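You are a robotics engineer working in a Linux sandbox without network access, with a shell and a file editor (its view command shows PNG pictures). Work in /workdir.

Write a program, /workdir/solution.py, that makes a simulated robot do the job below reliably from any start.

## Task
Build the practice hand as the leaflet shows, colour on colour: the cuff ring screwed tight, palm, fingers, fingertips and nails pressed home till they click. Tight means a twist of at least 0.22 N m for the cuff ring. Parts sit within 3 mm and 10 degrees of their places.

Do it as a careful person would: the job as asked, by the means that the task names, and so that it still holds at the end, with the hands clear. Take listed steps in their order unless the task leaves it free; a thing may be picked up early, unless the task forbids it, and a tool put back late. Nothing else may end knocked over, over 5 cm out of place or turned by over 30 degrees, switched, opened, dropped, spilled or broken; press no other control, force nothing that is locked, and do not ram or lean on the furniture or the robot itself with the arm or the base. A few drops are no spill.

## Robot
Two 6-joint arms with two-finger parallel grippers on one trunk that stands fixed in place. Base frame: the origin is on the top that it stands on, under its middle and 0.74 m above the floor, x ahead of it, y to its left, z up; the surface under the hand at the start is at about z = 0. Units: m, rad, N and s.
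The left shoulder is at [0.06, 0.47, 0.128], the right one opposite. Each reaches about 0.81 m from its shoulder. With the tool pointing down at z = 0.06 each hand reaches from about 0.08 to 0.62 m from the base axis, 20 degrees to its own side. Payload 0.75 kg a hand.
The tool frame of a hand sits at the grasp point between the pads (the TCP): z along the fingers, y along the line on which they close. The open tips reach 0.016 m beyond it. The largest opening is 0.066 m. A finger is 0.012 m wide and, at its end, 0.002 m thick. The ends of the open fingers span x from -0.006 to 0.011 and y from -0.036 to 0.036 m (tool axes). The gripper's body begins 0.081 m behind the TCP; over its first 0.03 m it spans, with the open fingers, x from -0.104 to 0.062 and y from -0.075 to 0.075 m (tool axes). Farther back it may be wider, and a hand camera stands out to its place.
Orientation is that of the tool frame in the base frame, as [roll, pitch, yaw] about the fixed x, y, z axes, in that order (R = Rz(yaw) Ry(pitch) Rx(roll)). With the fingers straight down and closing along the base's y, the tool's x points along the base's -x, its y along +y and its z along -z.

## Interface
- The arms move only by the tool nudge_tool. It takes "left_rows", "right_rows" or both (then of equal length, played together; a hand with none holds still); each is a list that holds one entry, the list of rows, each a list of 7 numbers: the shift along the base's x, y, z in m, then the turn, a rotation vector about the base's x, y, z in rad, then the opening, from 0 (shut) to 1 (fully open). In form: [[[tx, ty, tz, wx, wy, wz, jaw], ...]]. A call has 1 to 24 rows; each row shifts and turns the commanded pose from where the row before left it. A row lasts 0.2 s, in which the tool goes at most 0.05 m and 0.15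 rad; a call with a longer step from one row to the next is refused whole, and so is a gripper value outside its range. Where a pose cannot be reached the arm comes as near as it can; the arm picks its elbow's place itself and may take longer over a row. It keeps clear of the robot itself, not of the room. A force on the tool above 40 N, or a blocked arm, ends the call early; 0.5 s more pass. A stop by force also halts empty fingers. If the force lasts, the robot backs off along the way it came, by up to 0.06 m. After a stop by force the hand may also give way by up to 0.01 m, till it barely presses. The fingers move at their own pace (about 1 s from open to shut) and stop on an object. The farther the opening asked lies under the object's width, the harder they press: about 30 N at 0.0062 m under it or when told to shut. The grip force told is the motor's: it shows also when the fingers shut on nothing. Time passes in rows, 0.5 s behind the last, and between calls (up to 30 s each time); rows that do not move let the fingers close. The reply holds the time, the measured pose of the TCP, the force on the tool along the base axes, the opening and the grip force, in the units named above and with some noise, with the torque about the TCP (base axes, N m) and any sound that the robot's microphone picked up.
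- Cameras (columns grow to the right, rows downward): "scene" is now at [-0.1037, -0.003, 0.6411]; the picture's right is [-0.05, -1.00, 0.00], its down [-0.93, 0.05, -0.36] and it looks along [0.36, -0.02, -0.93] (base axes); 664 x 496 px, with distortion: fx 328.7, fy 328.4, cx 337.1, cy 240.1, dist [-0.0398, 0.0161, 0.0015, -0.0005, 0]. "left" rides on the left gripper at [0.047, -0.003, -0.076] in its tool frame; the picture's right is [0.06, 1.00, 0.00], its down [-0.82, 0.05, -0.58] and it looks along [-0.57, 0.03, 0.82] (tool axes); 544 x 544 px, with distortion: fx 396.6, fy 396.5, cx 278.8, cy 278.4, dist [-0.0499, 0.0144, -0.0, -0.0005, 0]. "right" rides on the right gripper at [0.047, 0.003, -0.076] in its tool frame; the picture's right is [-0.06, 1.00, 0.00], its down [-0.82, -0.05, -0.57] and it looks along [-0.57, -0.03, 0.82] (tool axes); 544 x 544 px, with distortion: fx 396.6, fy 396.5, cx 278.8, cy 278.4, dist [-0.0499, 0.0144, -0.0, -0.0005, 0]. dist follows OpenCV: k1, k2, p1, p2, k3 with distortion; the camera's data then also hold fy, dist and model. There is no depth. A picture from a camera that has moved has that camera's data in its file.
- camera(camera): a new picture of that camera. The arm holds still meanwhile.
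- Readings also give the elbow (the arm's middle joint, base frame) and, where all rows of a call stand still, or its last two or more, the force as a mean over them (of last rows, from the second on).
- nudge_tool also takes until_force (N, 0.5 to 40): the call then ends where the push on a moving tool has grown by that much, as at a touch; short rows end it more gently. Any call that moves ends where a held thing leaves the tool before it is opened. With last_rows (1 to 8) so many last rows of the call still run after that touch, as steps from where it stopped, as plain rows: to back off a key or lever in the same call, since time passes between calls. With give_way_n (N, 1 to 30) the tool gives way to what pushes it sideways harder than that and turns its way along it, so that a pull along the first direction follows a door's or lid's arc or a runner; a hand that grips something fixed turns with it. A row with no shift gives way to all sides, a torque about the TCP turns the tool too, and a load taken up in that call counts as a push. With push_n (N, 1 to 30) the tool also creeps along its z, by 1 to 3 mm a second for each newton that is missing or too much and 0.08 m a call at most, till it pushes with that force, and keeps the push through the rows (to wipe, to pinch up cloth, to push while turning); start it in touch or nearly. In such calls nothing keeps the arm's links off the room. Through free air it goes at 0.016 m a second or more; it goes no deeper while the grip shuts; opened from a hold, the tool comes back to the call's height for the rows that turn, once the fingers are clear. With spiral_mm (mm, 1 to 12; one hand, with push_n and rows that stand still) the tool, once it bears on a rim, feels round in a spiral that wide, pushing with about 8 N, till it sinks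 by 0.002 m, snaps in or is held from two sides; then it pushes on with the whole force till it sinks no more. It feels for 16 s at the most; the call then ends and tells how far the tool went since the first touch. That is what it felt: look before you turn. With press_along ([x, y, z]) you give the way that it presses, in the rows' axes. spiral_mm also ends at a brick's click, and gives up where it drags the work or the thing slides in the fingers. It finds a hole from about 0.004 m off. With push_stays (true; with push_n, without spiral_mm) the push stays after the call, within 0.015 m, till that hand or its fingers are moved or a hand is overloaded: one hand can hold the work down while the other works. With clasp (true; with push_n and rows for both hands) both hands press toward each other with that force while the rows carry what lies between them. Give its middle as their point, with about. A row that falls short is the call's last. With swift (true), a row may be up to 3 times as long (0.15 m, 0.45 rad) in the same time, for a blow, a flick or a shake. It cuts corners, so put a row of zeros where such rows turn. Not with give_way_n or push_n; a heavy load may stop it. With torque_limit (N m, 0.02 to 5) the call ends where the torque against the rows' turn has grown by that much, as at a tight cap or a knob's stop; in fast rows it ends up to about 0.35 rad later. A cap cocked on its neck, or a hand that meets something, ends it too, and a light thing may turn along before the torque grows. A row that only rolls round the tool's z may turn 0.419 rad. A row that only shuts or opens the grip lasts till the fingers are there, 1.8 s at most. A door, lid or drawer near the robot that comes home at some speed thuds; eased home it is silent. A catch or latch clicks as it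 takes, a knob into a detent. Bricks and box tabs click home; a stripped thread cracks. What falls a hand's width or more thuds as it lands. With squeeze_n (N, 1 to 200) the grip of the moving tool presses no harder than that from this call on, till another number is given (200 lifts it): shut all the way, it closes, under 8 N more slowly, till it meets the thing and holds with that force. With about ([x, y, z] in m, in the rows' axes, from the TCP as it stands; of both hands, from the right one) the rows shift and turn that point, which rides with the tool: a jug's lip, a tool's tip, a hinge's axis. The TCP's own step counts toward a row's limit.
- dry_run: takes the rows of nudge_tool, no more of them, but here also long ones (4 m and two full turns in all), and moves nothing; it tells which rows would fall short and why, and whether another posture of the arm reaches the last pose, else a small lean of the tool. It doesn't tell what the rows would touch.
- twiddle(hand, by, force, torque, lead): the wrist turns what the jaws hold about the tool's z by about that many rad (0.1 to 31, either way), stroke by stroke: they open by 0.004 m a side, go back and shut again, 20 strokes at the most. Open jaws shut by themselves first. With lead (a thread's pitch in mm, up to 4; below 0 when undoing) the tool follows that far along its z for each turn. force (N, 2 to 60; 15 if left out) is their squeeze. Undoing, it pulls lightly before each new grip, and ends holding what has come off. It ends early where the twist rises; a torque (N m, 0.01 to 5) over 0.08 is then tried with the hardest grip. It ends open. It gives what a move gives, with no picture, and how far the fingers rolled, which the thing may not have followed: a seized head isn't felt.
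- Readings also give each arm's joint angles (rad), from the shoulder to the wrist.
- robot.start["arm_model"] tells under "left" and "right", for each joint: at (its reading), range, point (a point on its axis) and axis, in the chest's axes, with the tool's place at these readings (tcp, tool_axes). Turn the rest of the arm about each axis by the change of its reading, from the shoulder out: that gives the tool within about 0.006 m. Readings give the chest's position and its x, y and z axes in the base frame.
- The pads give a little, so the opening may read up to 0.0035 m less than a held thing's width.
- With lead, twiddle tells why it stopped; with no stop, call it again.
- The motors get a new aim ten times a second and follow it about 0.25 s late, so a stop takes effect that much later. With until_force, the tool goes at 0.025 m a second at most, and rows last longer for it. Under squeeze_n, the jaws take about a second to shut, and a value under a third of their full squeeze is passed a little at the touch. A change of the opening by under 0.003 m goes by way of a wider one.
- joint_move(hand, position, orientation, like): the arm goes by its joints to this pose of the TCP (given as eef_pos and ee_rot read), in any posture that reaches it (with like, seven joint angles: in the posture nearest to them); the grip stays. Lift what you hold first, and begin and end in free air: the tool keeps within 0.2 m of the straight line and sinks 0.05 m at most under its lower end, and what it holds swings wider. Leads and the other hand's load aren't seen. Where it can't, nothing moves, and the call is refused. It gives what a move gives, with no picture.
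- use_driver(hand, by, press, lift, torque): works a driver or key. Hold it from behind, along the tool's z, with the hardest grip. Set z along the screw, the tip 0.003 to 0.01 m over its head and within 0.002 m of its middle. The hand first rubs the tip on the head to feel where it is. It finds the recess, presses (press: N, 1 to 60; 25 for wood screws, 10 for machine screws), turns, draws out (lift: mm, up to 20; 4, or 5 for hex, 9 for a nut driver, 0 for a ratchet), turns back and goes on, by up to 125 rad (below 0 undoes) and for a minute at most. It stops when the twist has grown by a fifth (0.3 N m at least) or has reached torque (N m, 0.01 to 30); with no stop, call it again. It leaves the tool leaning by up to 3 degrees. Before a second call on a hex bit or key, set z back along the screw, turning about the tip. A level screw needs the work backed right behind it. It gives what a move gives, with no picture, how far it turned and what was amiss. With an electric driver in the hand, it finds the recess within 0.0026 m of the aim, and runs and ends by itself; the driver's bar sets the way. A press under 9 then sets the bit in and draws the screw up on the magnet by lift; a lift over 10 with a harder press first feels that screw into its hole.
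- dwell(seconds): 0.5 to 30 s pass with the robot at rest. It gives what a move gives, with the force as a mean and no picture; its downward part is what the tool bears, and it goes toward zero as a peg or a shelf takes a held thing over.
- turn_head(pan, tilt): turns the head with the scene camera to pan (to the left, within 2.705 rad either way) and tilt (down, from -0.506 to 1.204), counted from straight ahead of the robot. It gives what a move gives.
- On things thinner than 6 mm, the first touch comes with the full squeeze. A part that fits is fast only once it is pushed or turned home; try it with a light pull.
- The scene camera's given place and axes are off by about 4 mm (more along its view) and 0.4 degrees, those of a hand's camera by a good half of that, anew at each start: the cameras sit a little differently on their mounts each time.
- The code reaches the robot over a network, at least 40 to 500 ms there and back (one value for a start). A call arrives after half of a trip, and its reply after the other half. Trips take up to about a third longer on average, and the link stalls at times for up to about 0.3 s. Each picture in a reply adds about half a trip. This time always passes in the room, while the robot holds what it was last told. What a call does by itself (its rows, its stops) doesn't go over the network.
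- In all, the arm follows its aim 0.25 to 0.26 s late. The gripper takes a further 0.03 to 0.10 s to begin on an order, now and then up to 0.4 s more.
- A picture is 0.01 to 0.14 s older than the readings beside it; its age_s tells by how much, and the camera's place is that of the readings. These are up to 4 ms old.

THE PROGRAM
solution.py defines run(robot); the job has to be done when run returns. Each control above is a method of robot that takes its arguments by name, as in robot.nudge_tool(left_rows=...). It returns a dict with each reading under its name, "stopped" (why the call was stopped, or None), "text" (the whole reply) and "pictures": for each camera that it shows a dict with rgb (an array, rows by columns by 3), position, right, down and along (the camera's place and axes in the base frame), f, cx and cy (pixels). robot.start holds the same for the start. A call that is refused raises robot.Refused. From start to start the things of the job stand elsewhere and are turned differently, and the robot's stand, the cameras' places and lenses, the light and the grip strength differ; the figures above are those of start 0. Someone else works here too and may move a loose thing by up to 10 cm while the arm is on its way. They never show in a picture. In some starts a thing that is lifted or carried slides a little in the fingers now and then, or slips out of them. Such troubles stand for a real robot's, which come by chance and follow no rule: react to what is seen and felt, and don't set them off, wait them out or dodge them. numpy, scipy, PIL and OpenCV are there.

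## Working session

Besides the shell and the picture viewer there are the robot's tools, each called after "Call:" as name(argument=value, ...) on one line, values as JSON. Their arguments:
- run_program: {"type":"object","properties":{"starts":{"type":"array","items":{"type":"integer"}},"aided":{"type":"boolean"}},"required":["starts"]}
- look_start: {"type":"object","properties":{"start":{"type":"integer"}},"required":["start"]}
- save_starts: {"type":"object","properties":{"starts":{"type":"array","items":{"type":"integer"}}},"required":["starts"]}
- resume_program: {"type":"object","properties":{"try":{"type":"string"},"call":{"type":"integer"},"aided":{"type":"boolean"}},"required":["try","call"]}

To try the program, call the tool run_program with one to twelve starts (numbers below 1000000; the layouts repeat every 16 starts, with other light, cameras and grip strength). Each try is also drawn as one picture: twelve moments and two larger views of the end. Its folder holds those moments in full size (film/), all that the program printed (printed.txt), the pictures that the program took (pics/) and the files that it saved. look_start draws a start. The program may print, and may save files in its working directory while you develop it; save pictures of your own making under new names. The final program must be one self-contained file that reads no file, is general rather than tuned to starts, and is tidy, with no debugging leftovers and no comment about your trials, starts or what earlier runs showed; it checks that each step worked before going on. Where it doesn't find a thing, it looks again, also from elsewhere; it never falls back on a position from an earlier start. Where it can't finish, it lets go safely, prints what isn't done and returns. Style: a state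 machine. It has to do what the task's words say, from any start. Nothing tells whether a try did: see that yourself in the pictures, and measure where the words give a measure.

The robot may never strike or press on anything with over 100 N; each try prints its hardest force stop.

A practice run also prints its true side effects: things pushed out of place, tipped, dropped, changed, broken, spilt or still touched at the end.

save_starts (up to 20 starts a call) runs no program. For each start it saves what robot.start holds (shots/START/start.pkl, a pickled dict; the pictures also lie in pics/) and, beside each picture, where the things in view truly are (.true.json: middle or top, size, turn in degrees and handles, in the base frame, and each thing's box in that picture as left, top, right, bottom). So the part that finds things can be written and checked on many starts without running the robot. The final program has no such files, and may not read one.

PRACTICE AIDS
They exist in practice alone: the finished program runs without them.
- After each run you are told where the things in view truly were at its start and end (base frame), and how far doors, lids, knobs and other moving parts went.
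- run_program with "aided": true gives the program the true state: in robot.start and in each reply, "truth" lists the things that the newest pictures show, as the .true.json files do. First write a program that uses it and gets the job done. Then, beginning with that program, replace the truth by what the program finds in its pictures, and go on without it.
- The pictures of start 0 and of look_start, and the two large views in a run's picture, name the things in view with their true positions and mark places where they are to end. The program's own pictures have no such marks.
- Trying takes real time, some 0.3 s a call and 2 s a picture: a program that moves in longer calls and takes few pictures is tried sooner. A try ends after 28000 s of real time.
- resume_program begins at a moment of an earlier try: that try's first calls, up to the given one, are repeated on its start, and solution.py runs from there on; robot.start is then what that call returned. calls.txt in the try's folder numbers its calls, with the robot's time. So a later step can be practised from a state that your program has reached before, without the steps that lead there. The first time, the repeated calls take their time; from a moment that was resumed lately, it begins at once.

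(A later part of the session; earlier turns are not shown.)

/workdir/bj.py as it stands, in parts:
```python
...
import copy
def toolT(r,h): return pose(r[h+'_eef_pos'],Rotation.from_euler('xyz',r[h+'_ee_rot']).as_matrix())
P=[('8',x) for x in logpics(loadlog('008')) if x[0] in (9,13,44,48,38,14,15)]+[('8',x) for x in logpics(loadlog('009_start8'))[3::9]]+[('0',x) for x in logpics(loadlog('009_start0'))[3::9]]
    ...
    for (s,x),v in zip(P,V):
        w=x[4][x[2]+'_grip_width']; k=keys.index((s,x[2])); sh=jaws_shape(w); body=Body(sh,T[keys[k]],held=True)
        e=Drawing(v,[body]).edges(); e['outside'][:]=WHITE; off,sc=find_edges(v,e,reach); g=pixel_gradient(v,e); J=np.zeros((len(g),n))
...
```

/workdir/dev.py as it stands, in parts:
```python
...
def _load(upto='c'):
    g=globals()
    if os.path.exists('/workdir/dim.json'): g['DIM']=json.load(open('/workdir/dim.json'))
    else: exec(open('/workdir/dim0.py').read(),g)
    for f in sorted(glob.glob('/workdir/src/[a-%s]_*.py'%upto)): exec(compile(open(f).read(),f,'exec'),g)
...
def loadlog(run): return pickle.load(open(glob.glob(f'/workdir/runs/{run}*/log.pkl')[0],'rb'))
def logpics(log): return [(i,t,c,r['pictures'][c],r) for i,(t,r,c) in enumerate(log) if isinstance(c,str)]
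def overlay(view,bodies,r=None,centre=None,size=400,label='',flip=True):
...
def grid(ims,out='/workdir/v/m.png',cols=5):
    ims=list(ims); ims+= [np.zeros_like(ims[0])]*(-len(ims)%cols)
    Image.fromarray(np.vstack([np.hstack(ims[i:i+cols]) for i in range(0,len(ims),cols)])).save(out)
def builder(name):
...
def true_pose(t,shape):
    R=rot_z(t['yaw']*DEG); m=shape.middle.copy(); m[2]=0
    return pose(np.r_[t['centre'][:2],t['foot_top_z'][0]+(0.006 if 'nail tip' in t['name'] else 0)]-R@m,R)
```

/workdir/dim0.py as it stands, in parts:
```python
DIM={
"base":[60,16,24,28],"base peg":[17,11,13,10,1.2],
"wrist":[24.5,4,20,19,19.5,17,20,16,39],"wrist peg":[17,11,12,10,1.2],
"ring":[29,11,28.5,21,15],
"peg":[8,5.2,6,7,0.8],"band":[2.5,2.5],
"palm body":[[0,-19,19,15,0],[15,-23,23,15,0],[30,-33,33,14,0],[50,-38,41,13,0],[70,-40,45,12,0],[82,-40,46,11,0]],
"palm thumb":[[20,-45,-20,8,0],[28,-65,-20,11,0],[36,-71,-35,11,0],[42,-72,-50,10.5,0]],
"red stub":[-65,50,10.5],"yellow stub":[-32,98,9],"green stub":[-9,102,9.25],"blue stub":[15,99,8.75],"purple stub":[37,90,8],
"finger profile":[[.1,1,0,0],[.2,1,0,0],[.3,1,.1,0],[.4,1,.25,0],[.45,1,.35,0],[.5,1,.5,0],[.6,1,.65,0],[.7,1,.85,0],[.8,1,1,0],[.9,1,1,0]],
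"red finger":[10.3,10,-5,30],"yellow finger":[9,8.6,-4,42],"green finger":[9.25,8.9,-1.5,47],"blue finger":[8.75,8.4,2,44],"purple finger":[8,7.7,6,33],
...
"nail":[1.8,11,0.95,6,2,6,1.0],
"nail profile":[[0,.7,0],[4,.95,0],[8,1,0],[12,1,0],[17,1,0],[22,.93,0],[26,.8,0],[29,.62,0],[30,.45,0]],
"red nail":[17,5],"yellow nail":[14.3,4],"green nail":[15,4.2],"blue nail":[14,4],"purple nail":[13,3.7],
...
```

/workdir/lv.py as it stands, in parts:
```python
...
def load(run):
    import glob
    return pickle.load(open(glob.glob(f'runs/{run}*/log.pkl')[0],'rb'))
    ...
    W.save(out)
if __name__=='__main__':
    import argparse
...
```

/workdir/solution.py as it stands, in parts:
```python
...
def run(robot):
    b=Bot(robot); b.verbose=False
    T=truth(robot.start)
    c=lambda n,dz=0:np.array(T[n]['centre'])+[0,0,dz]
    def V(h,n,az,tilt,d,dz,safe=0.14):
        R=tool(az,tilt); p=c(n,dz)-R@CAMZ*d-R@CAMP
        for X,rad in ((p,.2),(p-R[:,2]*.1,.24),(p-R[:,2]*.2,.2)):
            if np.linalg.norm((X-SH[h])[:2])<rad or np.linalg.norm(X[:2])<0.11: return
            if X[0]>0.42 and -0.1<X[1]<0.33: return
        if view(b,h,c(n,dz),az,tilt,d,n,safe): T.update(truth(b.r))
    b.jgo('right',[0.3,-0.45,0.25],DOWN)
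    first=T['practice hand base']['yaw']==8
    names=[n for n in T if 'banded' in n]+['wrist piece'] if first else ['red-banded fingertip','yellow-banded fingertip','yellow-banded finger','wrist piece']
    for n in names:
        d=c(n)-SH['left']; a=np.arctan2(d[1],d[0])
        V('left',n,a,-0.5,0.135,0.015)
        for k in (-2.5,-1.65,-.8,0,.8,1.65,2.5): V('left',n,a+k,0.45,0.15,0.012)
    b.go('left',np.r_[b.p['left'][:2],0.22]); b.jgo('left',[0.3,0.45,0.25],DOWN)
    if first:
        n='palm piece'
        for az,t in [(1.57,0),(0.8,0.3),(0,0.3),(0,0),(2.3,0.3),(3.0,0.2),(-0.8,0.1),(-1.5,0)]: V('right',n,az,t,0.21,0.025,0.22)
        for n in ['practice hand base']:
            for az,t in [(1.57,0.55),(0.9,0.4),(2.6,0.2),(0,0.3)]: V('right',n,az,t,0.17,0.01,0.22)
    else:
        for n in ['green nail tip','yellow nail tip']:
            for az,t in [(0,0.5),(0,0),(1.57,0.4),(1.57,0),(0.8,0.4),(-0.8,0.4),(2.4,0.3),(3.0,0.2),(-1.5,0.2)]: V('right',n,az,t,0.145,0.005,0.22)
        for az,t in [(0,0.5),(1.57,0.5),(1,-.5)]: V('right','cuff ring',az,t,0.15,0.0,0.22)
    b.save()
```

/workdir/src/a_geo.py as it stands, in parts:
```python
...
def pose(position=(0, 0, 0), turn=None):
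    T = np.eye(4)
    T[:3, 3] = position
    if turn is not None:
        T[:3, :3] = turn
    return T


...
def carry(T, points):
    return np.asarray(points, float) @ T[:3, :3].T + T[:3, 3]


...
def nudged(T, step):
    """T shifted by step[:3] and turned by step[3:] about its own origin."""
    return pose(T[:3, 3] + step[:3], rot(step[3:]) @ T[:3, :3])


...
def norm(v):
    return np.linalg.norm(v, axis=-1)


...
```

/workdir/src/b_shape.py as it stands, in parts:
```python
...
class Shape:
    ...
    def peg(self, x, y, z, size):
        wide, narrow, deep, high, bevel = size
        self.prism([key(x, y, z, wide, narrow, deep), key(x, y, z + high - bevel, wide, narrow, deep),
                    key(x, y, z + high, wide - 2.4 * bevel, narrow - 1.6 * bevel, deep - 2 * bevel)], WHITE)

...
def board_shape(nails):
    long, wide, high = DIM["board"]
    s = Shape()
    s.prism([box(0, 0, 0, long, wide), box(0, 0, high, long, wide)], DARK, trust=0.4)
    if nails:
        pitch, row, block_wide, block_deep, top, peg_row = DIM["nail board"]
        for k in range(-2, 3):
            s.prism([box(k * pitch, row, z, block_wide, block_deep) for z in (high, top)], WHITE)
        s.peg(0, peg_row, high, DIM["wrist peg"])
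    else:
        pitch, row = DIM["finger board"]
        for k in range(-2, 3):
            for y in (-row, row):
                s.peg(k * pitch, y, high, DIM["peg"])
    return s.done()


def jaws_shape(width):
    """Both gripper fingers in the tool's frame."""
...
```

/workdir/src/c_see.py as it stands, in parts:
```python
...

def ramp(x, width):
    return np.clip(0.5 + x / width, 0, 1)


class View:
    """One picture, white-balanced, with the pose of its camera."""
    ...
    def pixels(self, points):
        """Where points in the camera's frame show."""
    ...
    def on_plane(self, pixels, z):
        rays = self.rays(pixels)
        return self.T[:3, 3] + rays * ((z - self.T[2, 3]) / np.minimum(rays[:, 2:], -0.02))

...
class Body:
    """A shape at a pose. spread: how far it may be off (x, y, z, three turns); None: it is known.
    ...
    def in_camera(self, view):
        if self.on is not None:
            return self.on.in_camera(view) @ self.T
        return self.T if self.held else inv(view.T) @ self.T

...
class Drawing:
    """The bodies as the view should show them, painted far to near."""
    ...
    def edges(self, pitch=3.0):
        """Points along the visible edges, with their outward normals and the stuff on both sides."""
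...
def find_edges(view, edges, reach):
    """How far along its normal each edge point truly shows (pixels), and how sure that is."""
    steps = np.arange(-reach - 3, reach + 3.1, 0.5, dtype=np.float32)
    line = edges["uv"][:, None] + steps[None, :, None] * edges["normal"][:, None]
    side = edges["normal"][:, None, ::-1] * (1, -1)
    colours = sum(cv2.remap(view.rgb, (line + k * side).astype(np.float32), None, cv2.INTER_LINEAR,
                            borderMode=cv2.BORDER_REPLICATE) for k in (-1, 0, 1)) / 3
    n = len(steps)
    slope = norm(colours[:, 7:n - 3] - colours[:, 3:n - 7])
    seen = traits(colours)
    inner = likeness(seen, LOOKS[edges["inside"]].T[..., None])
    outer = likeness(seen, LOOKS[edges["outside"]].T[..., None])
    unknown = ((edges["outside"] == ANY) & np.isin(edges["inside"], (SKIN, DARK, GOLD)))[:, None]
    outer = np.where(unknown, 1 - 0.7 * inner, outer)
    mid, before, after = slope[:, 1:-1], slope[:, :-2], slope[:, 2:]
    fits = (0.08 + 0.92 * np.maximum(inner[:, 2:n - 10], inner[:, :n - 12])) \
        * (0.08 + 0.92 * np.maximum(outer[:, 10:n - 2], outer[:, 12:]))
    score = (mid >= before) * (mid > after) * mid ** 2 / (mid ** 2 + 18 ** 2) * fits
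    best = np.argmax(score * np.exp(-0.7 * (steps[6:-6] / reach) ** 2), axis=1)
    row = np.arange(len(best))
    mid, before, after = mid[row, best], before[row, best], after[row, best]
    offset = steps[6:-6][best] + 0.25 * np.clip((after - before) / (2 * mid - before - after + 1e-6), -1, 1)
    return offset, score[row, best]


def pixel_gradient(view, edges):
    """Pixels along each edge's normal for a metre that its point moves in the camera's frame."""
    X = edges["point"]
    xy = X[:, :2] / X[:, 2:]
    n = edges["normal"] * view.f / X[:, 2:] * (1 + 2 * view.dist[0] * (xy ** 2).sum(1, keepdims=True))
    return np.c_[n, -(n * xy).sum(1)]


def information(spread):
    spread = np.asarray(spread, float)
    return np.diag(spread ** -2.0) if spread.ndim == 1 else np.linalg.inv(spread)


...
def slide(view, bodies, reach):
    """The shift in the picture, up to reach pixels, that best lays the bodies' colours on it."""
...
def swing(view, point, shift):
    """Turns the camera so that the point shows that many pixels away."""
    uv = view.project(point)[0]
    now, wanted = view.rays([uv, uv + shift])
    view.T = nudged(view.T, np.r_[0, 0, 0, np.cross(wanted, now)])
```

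View /workdir/v/m.png

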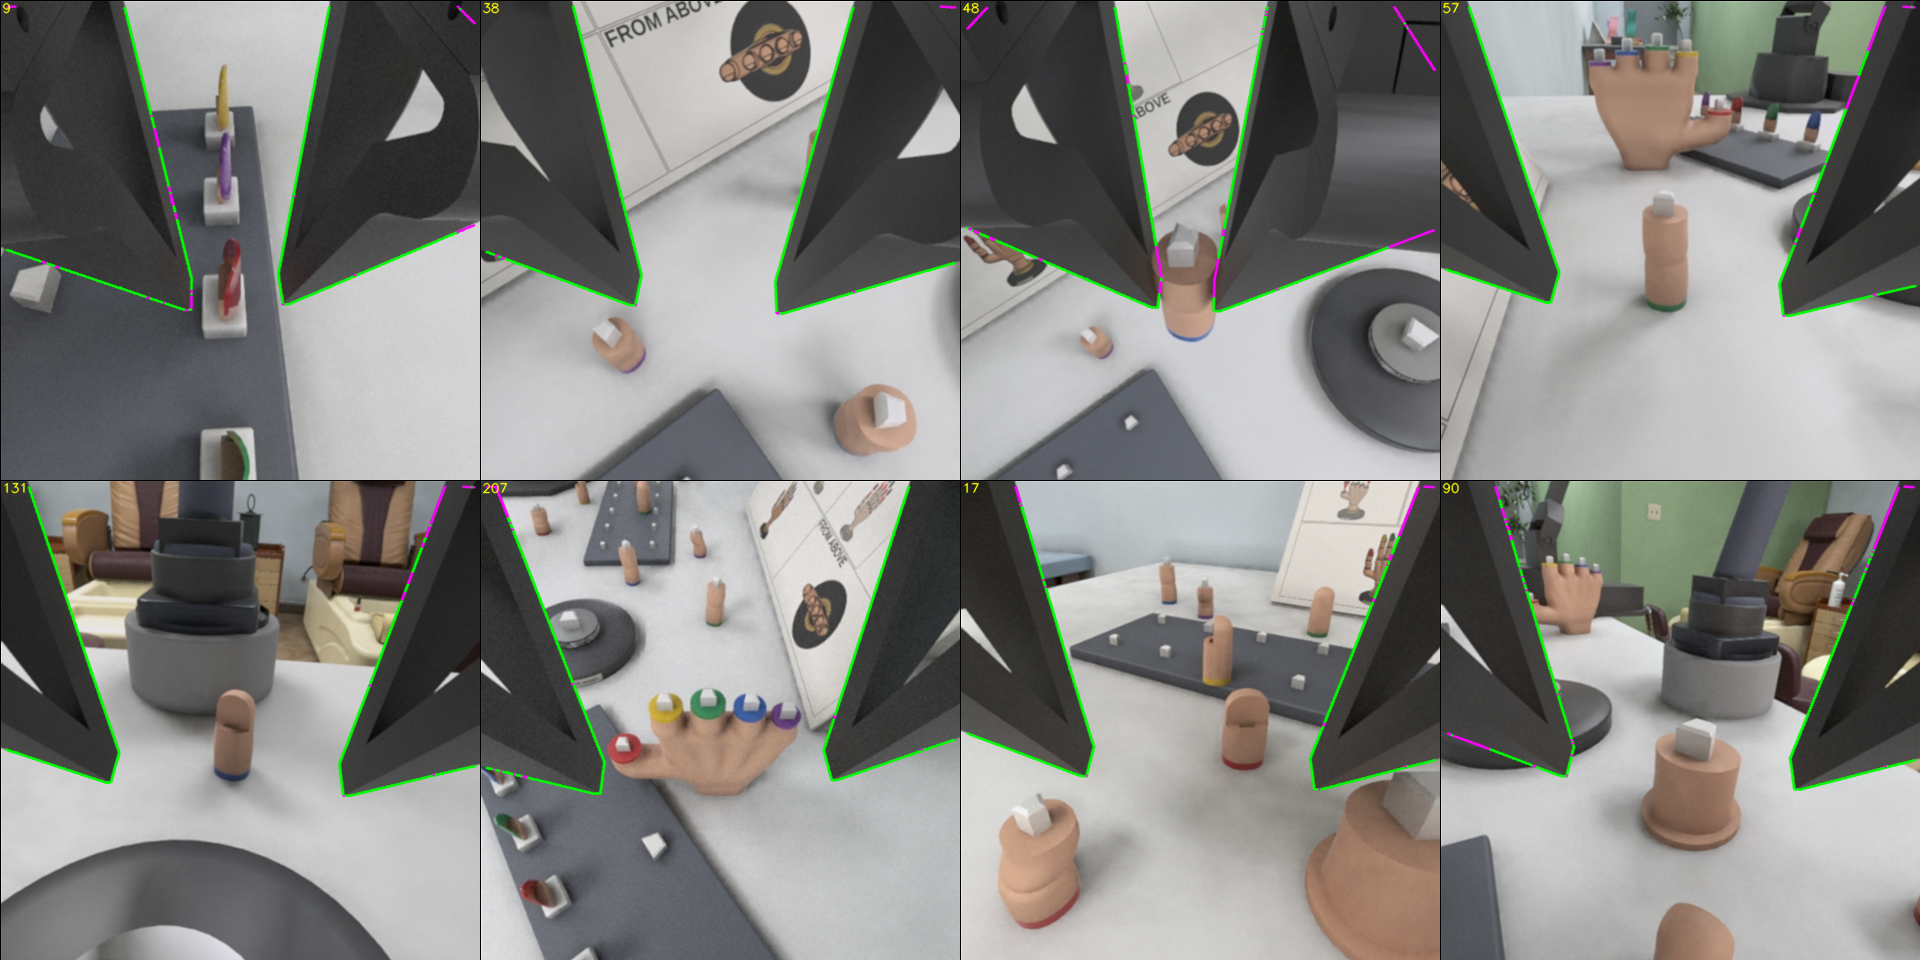

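```bash
cd /workdir; python3 - <<'E'
import re
s=open('dim0.py').read()
s=re.sub(r'DIM\["jaw"\]=.*','DIM["jaw"]=[[15.6,-2.6,7.3,0,1.8],[-10,-11.7,12.5,2.5,12.8],[-50,-26.1,21,6.6,29.6]]',s)
open('dim0.py','w').write(s)
E
cat > ba.py <<'E'
"""bundle adjustment of cameras, bodies and dimensions; state kept in ba.pkl"""
import dev
from dev import *
import copy
def toolT(r,h): return pose(r[h+'_eef_pos'],Rotation.from_euler('xyz',r[h+'_ee_rot']).as_matrix())
def leaves(x,path=()):
    if isinstance(x,(list,tuple)): return [p for i,y in enumerate(x) for p in leaves(y,path+(i,))]
    return [path]
def get(p):
    x=DIM
    for k in p: x=x[k]
    return x
def put(p,v):
    x=DIM
    for k in p[:-1]: x=x[k]
    x[p[-1]]=v
D0={}; exec(open('dim0.py').read(),D0); D0=D0['DIM']
for k in D0:
    if k not in DIM or len(leaves(DIM[k]))!=len(leaves(D0[k])): DIM[k]=copy.deepcopy(D0[k])
for k in list(DIM):
    if k not in D0: del DIM[k]
def sigma(p):
    k=p[0]
    if k=='jaw': return 0
    if k=='finger profile': return [0,.05,.3,.5][p[2]]
    if k=='nail profile': return [0 if p[1]<len(DIM[k])-1 else 1,.15,1][p[2]]
    if k in('palm body','palm thumb'): return 0 if p[2]==0 else 4 if p[2]<4 else 1
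    if k=='tip' and p[1]==0: return .3
    if k=='nail' and p[1] in (2,6): return .2
    return 3 if k.endswith('board') else 1.5
PAR=[(k,)+p for k in DIM for p in leaves(DIM[k]) if sigma((k,)+p)>0]
def d0(p):
    x=D0
    for k in p: x=x[k]
    return x
RUNS=sys.argv[1].split(',')
S=pickle.load(open('ba.pkl','rb')) if os.path.exists('ba.pkl') else dict(cam={},body={})
pics=[]; TR={}
for run in RUNS:
    L=loadlog(run); T={}
    for t,r,c in L:
        T.update({x['name']:x for x in r.get('truth',[])})
    T.pop('leaflet',None); TR[run]=T
    mount={}
    for i,t,c,p,r in logpics(L):
        if c!='scene' and c+'_grip_width' in r: pics.append((run,i,t,c,p,r))
names=sorted({n for T in TR.values() for n in T})
def mkbodies(run,shapes):
    out=[]
    for n,x in TR[run].items():
        if (run,n) not in S['body']: S['body'][run,n]=true_pose(x,shapes[n])
        b=Body(shapes[n],S['body'][run,n]); b.name=n; out.append(b)
    return out
JAWS={}
def jaws(run,c,v,r):
    if (run,c) not in JAWS:
        b=Body(jaws_shape(r[c+'_grip_width']),inv(inv(toolT(r,c))@View(r['pictures'][c]).T),spread=[.002]*3+[.004]*3,held=True)
        T=v.T.copy(); fit(v,[b],[1e-6]*6,(14,10,6,4,3,2)); v.T=T; JAWS[run,c]=b.T
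    b=Body(jaws_shape(r[c+'_grip_width']),JAWS[run,c],held=True,mute=True); b.name='jaws'; return b
def near(v,bodies,far=.33):
    out=[]
    for b in bodies:
        X=carry(b.in_camera(v),b.shape.middle); R=norm(b.shape.high-b.shape.low)/2
        if X[2]>-R and norm(X[:2])<R+.95*max(X[2],0)+.01 and norm(X)<far+R: out.append(b)
    return out
def sweep(reach,dims=True):
    shapes={n:builder(n) for n in names}; dP={n:{} for n in names}
    if dims:
        for m,p in enumerate(PAR):
            v=get(p); h=.02*min(1,sigma(p)); put(p,v+h)
            for n in names:
                if p[0].split()[0] in COLOURS and p[0].split()[1]!='stub' and not n.startswith(p[0].split()[0]): continue
                if p[0].startswith('palm') and 'palm' not in n or p[0]=='finger profile' and 'banded finger' not in n: continue
                d=(builder(n).points-shapes[n].points)/h
                if abs(d).max()>1e-9: dP[n][m]=d
            put(p,v)
    keys=[(run,n) for run in RUNS for n in TR[run]]; nb=3*len(keys); n=nb+len(PAR)
    H=np.zeros((n,n)); g0=np.zeros(n); back=[]; res={}
    for run,i,t,c,p,r in pics:
        v=View(p); T0=v.T; bodies=mkbodies(run,shapes); jb=jaws(run,c,v,r)
        if (run,i) not in S['cam']:
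            bs=near(v,bodies,.6)+[jb]; sh,sc=slide(v,bs,80); swing(v,np.array(TR[run][t]['centre']) if t in TR[run] else v.on_plane([v.centre],0)[0],sh)
            fit(v,near(v,bodies,.6)+[jb],[.006]*3+[.05]*3,(10,8,6,4,3),prior=T0); S['cam'][run,i]=v.T
        v.T=S['cam'][run,i]; bs=near(v,bodies)+[jb]; d=Drawing(v,bs); e=d.edges()
        if e is None or len(e['uv'])<20: continue
        off,sc=find_edges(v,e,reach); g=pixel_gradient(v,e); X=e['point']; Rc=v.T[:3,:3]
        Jc=-np.c_[g@Rc.T,np.cross(X,g)@Rc.T]; J=np.zeros((len(g),n)); a,bb,tt=e['corners']
        w=sc*np.maximum(e['trust'],.1)/(1+(off/(.45*reach))**2)**2
        for k,b in enumerate(bs[:-1]):
            rows=np.nonzero(e['body']==k)[0]
            if not len(rows): continue
            Tb=b.in_camera(v); q=3*keys.index((run,b.name)); gw=g[rows]@Rc.T
            J[rows,q:q+2]=gw[:,:2]; J[rows,q+2]=(np.cross(X[rows]-Tb[:3,3],g[rows])@Rc.T)[:,2]
            gl=g[rows]@Tb[:3,:3]; ia=a[rows]-d.first[k]; ib=bb[rows]-d.first[k]
            for m,dp in dP[b.name].items(): J[rows,nb+m]=((dp[ia]*(1-tt[rows])+dp[ib]*tt[rows])*gl).sum(1)
            x=res.setdefault(b.name,[0,0,0]); x[0]+=(w*off**2)[rows].sum(); x[1]+=w[rows].sum(); x[2]+=np.maximum(e['trust'],.1)[rows].sum()
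        w=w*.5
        W=information([.008]*3+[.06]*3); A=Jc.T@(Jc*w[:,None])+W; B=Jc.T@(J*w[:,None]); ga=Jc.T@(w*off)+W@gap(T0,v.T)
        Ai=np.linalg.inv(A); H+=J.T@(J*w[:,None])-B.T@Ai@B; g0+=J.T@(w*off)-B.T@Ai@ga; back.append(((run,i),Ai,B,ga))
    for k,(run,nm) in enumerate(keys):
        W=np.array([.0003,.0003,.006])**-2.; W[2]*=('ring' in nm)*1e3+1; e=gap(true_pose(TR[run][nm],shapes[nm]),S['body'][run,nm])[[0,1,5]]
        if 'nail tip' in nm or 'palm' in nm or 'banded finger' in nm and 'tip' not in nm: W[:2]=.002**-2
        H[3*k:3*k+3,3*k:3*k+3]+=np.diag(W); g0[3*k:3*k+3]+=W*e
    for m,p in enumerate(PAR):
        W=sigma(p)**-2*(3 if dims else 1e6); H[nb+m,nb+m]+=W; g0[nb+m]+=W*(d0(p)-get(p))*dims
    st=np.linalg.solve(H,g0)
    for key_,Ai,B,ga in back: S['cam'][key_]=nudged(S['cam'][key_],Ai@(ga-B@st))
    for k,key_ in enumerate(keys): S['body'][key_]=nudged(S['body'][key_],np.r_[st[3*k:3*k+2],0,0,0,st[3*k+2]])
    for m,p in enumerate(PAR): put(p,float(get(p)+st[nb+m]))
    print('reach',reach,'rms %.3f'%np.sqrt(sum(x[0] for x in res.values())/sum(x[1] for x in res.values())),'kept %.2f'%(sum(x[1] for x in res.values())/sum(x[2] for x in res.values())),flush=True)
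    return res
def show(name,n=10,size=380):
    shapes={n:builder(n) for n in names}; c=[]
    for run,i,t,cm,p,r in pics:
        for nm in TR[run]:
            if nm.endswith(name) or nm.startswith(name):
                v=View(p); v.T=S['cam'][run,i]; s=shapes[nm]; X=carry(inv(v.T)@S['body'][run,nm],s.middle); uv=v.pixels(X[None])[0]
                if X[2]>.03 and (uv>40).all() and (uv<500).all() and (uv[1]<230 or abs(uv[0]-272)<90): c.append((X[2]/norm(s.high-s.low),run,i,cm,p,r,uv,nm))
    c.sort(key=lambda x:x[0]); ims=[]
    for z,run,i,cm,p,r,uv,nm in c[:n]:
        v=View(p); v.T=S['cam'][run,i]
        ims.append(overlay(v,near(v,mkbodies(run,shapes))+[jaws(run,cm,v,r)],r=.55*396/z,centre=uv,size=size,label=f'{run[-1]} {i} {nm}'))
    return ims
if __name__=='__main__':
    for reach in [float(x) for x in sys.argv[2].split(',') if x]: res=sweep(abs(reach),reach>0)
    if sys.argv[2]:
        pickle.dump(S,open('ba.pkl','wb')); json.dump(DIM,open('dim.json','w'))
        print({k:(round(np.sqrt(x[0]/x[1]),2).item(),round(x[1]/x[2],2).item()) for k,x in res.items()})
        for k in DIM: print(k,np.round(DIM[k],2).tolist())
    if len(sys.argv)>3: grid([im for a in sys.argv[3:] for im in show(a.split(':')[0],int(a.split(':')[1]))])
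E
time python3 ba.py 009_start8,009_start0 -8,8,6,5,4,3,3,2.5,2 finger:5 fingertip:5 wrist:2 base:2 cuff:1
```

```text
reach 8.0 rms 1.303 kept 0.53
reach 8.0 rms 1.281 kept 0.54
reach 6.0 rms 0.852 kept 0.57
reach 5.0 rms 0.699 kept 0.57
reach 4.0 rms 0.570 kept 0.57
reach 3.0 rms 0.470 kept 0.53
reach 3.0 rms 0.460 kept 0.54
reach 2.5 rms 0.412 kept 0.51
reach 2.0 rms 0.360 kept 0.47
{'wrist piece': (0.27, 0.57), 'red-banded finger': (0.4, 0.46), 'yellow-banded fingertip': (0.36, 0.48), 'finger board': (0.47, 0.34), 'green-banded fingertip': (0.38, 0.51), 'purple-banded fingertip': (0.39, 0.49), 'yellow-banded finger': (0.4, 0.46), 'red-banded fingertip': (0.37, 0.46), 'practice hand base': (0.32, 0.49), 'palm piece': (0.34, 0.46), 'green-banded finger': (0.33, 0.58), 'nail board': (0.43, 0.36), 'purple-banded finger': (0.36, 0.53), 'blue-banded finger': (0.37, 0.5), 'blue-banded fingertip': (0.32, 0.56), 'cuff ring': (0.26, 0.48), 'blue nail tip': (0.37, 0.4), 'red nail tip': (0.41, 0.42), 'green nail tip': (0.38, 0.43), 'purple nail tip': (0.41, 0.38), 'yellow nail tip': (0.38, 0.45)}
base [59.44, 13.0, 24.55, 26.34]
base peg [16.78, 10.54, 12.08, 10.62, -0.19]
wrist [24.24, 3.97, 19.84, 18.44, 19.51, 16.35, 19.91, 15.73, 35.98]
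wrist peg [16.79, 10.44, 12.08, 13.01, 1.53]
ring [28.63, 11.01, 28.39, 21.12, 14.87]
peg [8.17, 5.04, 5.8, 7.3, 0.18]
band [2.87, 3.83]
palm body [[0.0, -19.89, 20.02, 16.52, 0.06], [15.0, -23.11, 24.15, 16.31, 0.12], [30.0, -32.39, 33.81, 15.22, -0.07], [50.0, -39.95, 42.01, 13.89, -0.26], [70.0, -41.44, 46.35, 12.93, -0.38], [82.0, -40.2, 46.17, 10.95, -0.01]]
palm thumb [[20.0, -44.98, -19.99, 7.96, -0.01], [28.0, -65.56, -20.23, 13.72, 0.17], [36.0, -71.03, -35.0, 10.83, 0.08], [42.0, -72.01, -49.94, 10.39, 0.0]]
red stub [-64.67, 50.08, 11.15]
yellow stub [-33.03, 96.21, 9.78]
green stub [-8.98, 100.18, 10.05]
blue stub [15.06, 96.18, 9.42]
purple stub [37.52, 88.17, 8.83]
finger profile [[0.1, 1.03, 0.01, -0.05], [0.2, 1.03, 0.0, -0.01], [0.3, 1.02, 0.02, -0.0], [0.4, 1.0, 0.12, -0.02], [0.45, 0.99, 0.22, -0.05], [0.5, 0.96, 0.37, -0.03], [0.6, 1.01, 0.57, -0.05], [0.7, 1.03, 0.78, -0.05], [0.8, 1.02, 0.94, -0.01], [0.9, 1.01, 0.99, 0.0]]
red finger [10.82, 10.25, -5.11, 27.93]
yellow finger [9.4, 8.88, -4.03, 40.09]
green finger [9.61, 9.18, -1.03, 45.13]
blue finger [9.06, 8.69, 1.98, 42.29]
purple finger [8.43, 8.06, 5.06, 31.22]
tip [0.93, 0.33, 6.94, 1.69]
red tip [10.16, 9.88, 20.88, 36.23, 3.09, 4.69]
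yellow tip [8.85, 8.52, 25.05, 40.04, 2.61, 4.34]
green tip [9.12, 8.81, 28.17, 43.16, 2.81, 4.38]
blue tip [8.52, 8.23, 26.09, 41.02, 2.61, 4.34]
purple tip [8.11, 7.77, 21.11, 35.89, 2.33, 3.93]
nail [1.85, 11.0, 0.96, 6.0, 2.0, 6.0, 0.95]
nail profile [[0.0, 0.69, 0.48], [4.0, 0.99, 0.08], [8.0, 1.03, -0.03], [12.0, 1.02, -0.05], [17.0, 0.97, -0.07], [22.0, 0.87, -0.0], [26.0, 0.72, -0.07], [29.0, 0.41, -0.07], [29.66, 0.45, -0.13]]
red nail [16.55, 4.91]
yellow nail [14.3, 3.88]
green nail [14.81, 4.26]
blue nail [13.69, 3.86]
purple nail [12.91, 3.67]
board [249.62, 109.18, 9.12]
nail board [48.08, -35.69, 19.76, 13.89, 17.82, 31.62]
finger board [48.0, 31.9]
jaw [[15.6, -2.6, 7.3, 0.0, 1.8], [-10.0, -11.7, 12.5, 2.5, 12.8], [-50.0, -26.1, 21.0, 6.6, 29.6]]
real	0m49.074s
user	1m13.470s
sys	0m0.435s
```

View /workdir/v/m.png

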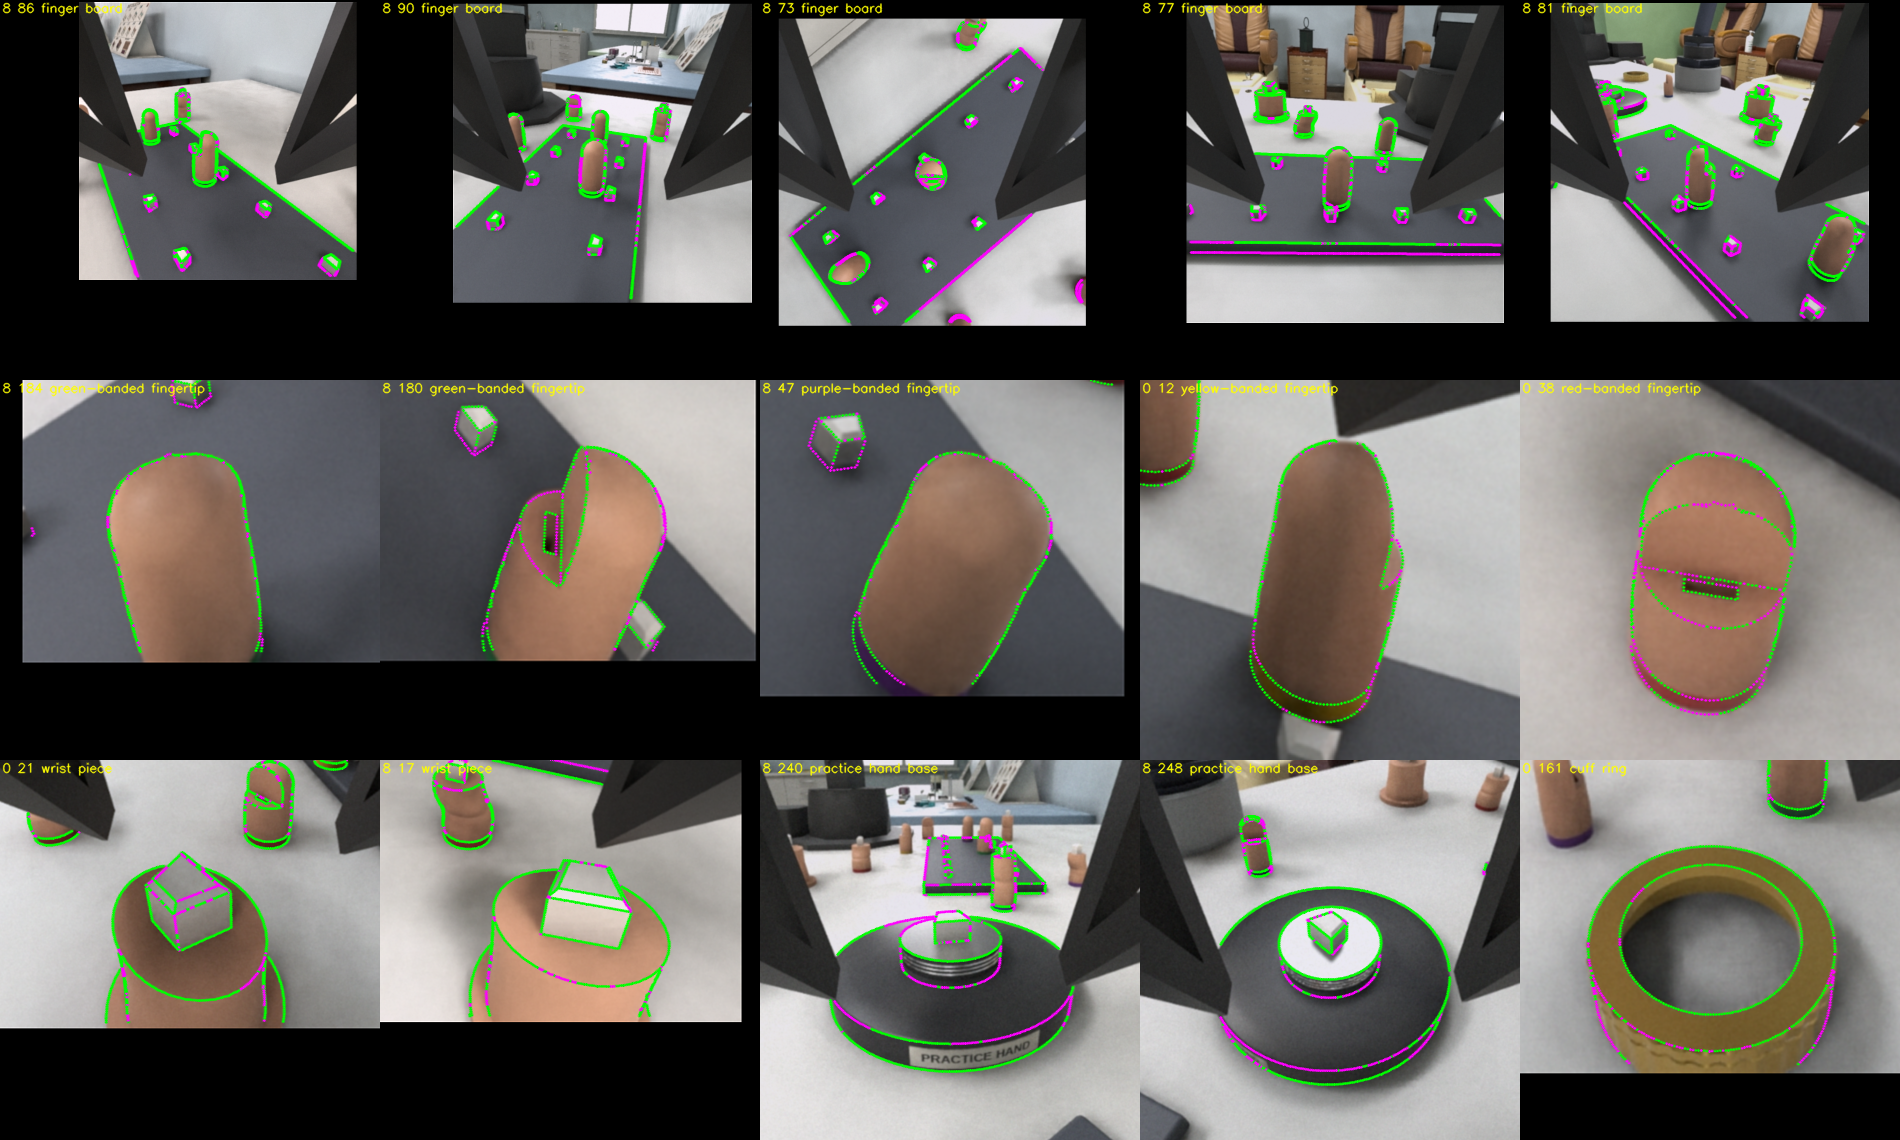

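```bash
cd /workdir; python3 - <<'E'
import re,json
s=open('dim0.py').read()
s=s.replace('"peg":[8,5.2,6,7,0.8]','"peg":[8.2,5.0,5.8,9,1.5],"board peg":[7.6,4.6,5.4,7,0.5]').replace('"base peg":[17,11,13,10,1.2]','"base peg":[16.8,10.5,12,12,1.5]').replace('"base":[60,16,24,28]','"base":[60,13,24.5,26]').replace('"wrist peg":[17,11,12,10,1.2]','"wrist peg":[16.8,10.5,12,13,1.5]')
open('dim0.py','w').write(s)
D=json.load(open('dim.json')); g={}; exec(s,g)
for k in ('peg','base peg','board peg','board'): D[k]=g['DIM'][k]
json.dump(D,open('dim.json','w'))
s=open('src/b_shape.py').read()
s=s.replace('s.peg(k * pitch, y, high, DIM["peg"])','s.peg(k * pitch, y, high, DIM["board peg"])')
open('src/b_shape.py','w').write(s)
s=open('src/c_see.py').read()
s=s.replace('''    slope = norm(colours[:, 7:n - 3] - colours[:, 3:n - 7])
''','''    light = (np.maximum(colours, 0) / 200) ** GAMMA
    slope = norm(light[:, 7:n - 3] - light[:, 3:n - 7])
    contrast = norm(colours[:, 7:n - 3] - colours[:, 3:n - 7])[:, 1:-1]
''').replace('mid ** 2 / (mid ** 2 + 18 ** 2)','contrast ** 2 / (contrast ** 2 + 18 ** 2)').replace('def ramp(','GAMMA = 1.0\n\n\ndef ramp(')
open('src/c_see.py','w').write(s)
s=open('ba.py').read()
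s=s.replace("RUNS=sys.argv[1]","dev.GAMMA=float(os.environ.get('G',dev.GAMMA))\nRUNS=sys.argv[1]").replace("    if sys.argv[2]:\n        pickle","    if sys.argv[2] and not os.environ.get('NOSAVE'):\n        pickle")
open('ba.py','w').write(s)
E
export OMP_NUM_THREADS=1 OPENBLAS_NUM_THREADS=1
(G=1.0 NOSAVE=1 python3 ba.py 009_start8,009_start0 2,2,2 | tail -1 > /tmp/a1; G=1.6 NOSAVE=1 python3 ba.py 009_start8,009_start0 2,2,2 | tail -1 >>/tmp/a1) &
G=2.2 NOSAVE=1 python3 ba.py 009_start8,009_start0 2,2,2 | tail -1; wait; cat /tmp/a1
```

```text
reach 2.0 rms 0.334 kept 0.49
reach 2.0 rms 0.345 kept 0.49
reach 2.0 rms 0.335 kept 0.50
```

```bash
cd /workdir; sed -i 's/^GAMMA = 1.0/GAMMA = 2.0/' src/c_see.py; sed -i 's/nm.endswith(name) or nm.startswith(name)/nm.endswith(name)/' ba.py; export OMP_NUM_THREADS=1 OPENBLAS_NUM_THREADS=1; python3 ba.py 009_start8,009_start0 3,2.5,2,2,2 "banded finger:5" "nail tip:5" "palm piece:5" | tail -37
```

```text
base peg [16.83, 10.5, 12.1, 11.95, 1.5]
wrist [24.27, 4.18, 19.94, 18.47, 19.59, 16.39, 19.95, 15.78, 36.18]
wrist peg [16.79, 10.43, 12.05, 12.98, 1.52]
ring [28.78, 11.09, 28.42, 21.17, 15.0]
peg [8.44, 5.24, 6.08, 8.97, 1.22]
band [3.08, 4.21]
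palm body [[0.0, -19.66, 19.21, 15.99, 0.06], [15.0, -23.22, 23.16, 16.05, 0.01], [30.0, -32.45, 33.73, 15.12, -0.03], [50.0, -39.69, 42.03, 13.79, -0.18], [70.0, -41.26, 46.23, 12.9, -0.3], [82.0, -40.11, 46.12, 10.92, -0.01]]
palm thumb [[20.0, -44.99, -20.0, 7.9, -0.01], [28.0, -65.26, -19.99, 13.4, 0.14], [36.0, -71.02, -35.05, 10.85, 0.08], [42.0, -72.01, -49.92, 10.39, 0.0]]
red stub [-64.55, 50.35, 11.18]
yellow stub [-33.05, 96.47, 9.86]
green stub [-8.98, 100.5, 10.12]
blue stub [15.03, 96.51, 9.5]
purple stub [37.53, 88.61, 8.89]
finger profile [[0.1, 1.03, -0.01, -0.02], [0.2, 1.03, -0.01, 0.03], [0.3, 1.02, 0.02, 0.02], [0.4, 1.0, 0.12, 0.01], [0.45, 0.99, 0.24, -0.02], [0.5, 0.96, 0.38, -0.01], [0.6, 1.02, 0.58, -0.03], [0.7, 1.03, 0.79, -0.02], [0.8, 1.02, 0.95, 0.03], [0.9, 1.01, 1.0, -0.0]]
red finger [10.92, 10.29, -5.04, 28.14]
yellow finger [9.39, 8.92, -3.94, 40.15]
green finger [9.71, 9.22, -1.02, 45.2]
blue finger [9.15, 8.7, 1.97, 42.32]
purple finger [8.51, 8.11, 4.96, 31.24]
tip [0.93, 0.32, 7.14, 2.0]
red tip [10.27, 9.93, 21.02, 36.37, 3.08, 4.66]
yellow tip [8.93, 8.58, 25.09, 40.11, 2.61, 4.23]
green tip [9.15, 8.78, 28.21, 43.2, 2.79, 4.35]
blue tip [8.62, 8.3, 26.24, 41.19, 2.57, 4.28]
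purple tip [8.07, 7.73, 21.2, 36.01, 2.37, 3.99]
nail [1.92, 11.0, 0.96, 6.0, 2.0, 6.0, 0.95]
nail profile [[0.0, 0.68, 0.44], [4.0, 1.0, 0.02], [8.0, 1.04, -0.08], [12.0, 1.03, -0.04], [17.0, 0.99, -0.05], [22.0, 0.89, -0.01], [26.0, 0.74, -0.08], [29.0, 0.44, -0.1], [29.04, 0.41, -0.06]]
red nail [16.51, 4.96]
yellow nail [14.41, 3.98]
green nail [14.87, 4.39]
blue nail [13.78, 3.87]
purple nail [13.12, 3.59]
board [249.38, 108.71, 10.08]
nail board [48.1, -35.74, 19.64, 13.74, 18.2, 31.58]
finger board [47.99, 32.02]
jaw [[15.6, -2.6, 7.3, 0.0, 1.8], [-10.0, -11.7, 12.5, 2.5, 12.8], [-50.0, -26.1, 21.0, 6.6, 29.6]]
board peg [7.46, 4.62, 5.24, 6.49, 0.33]
```

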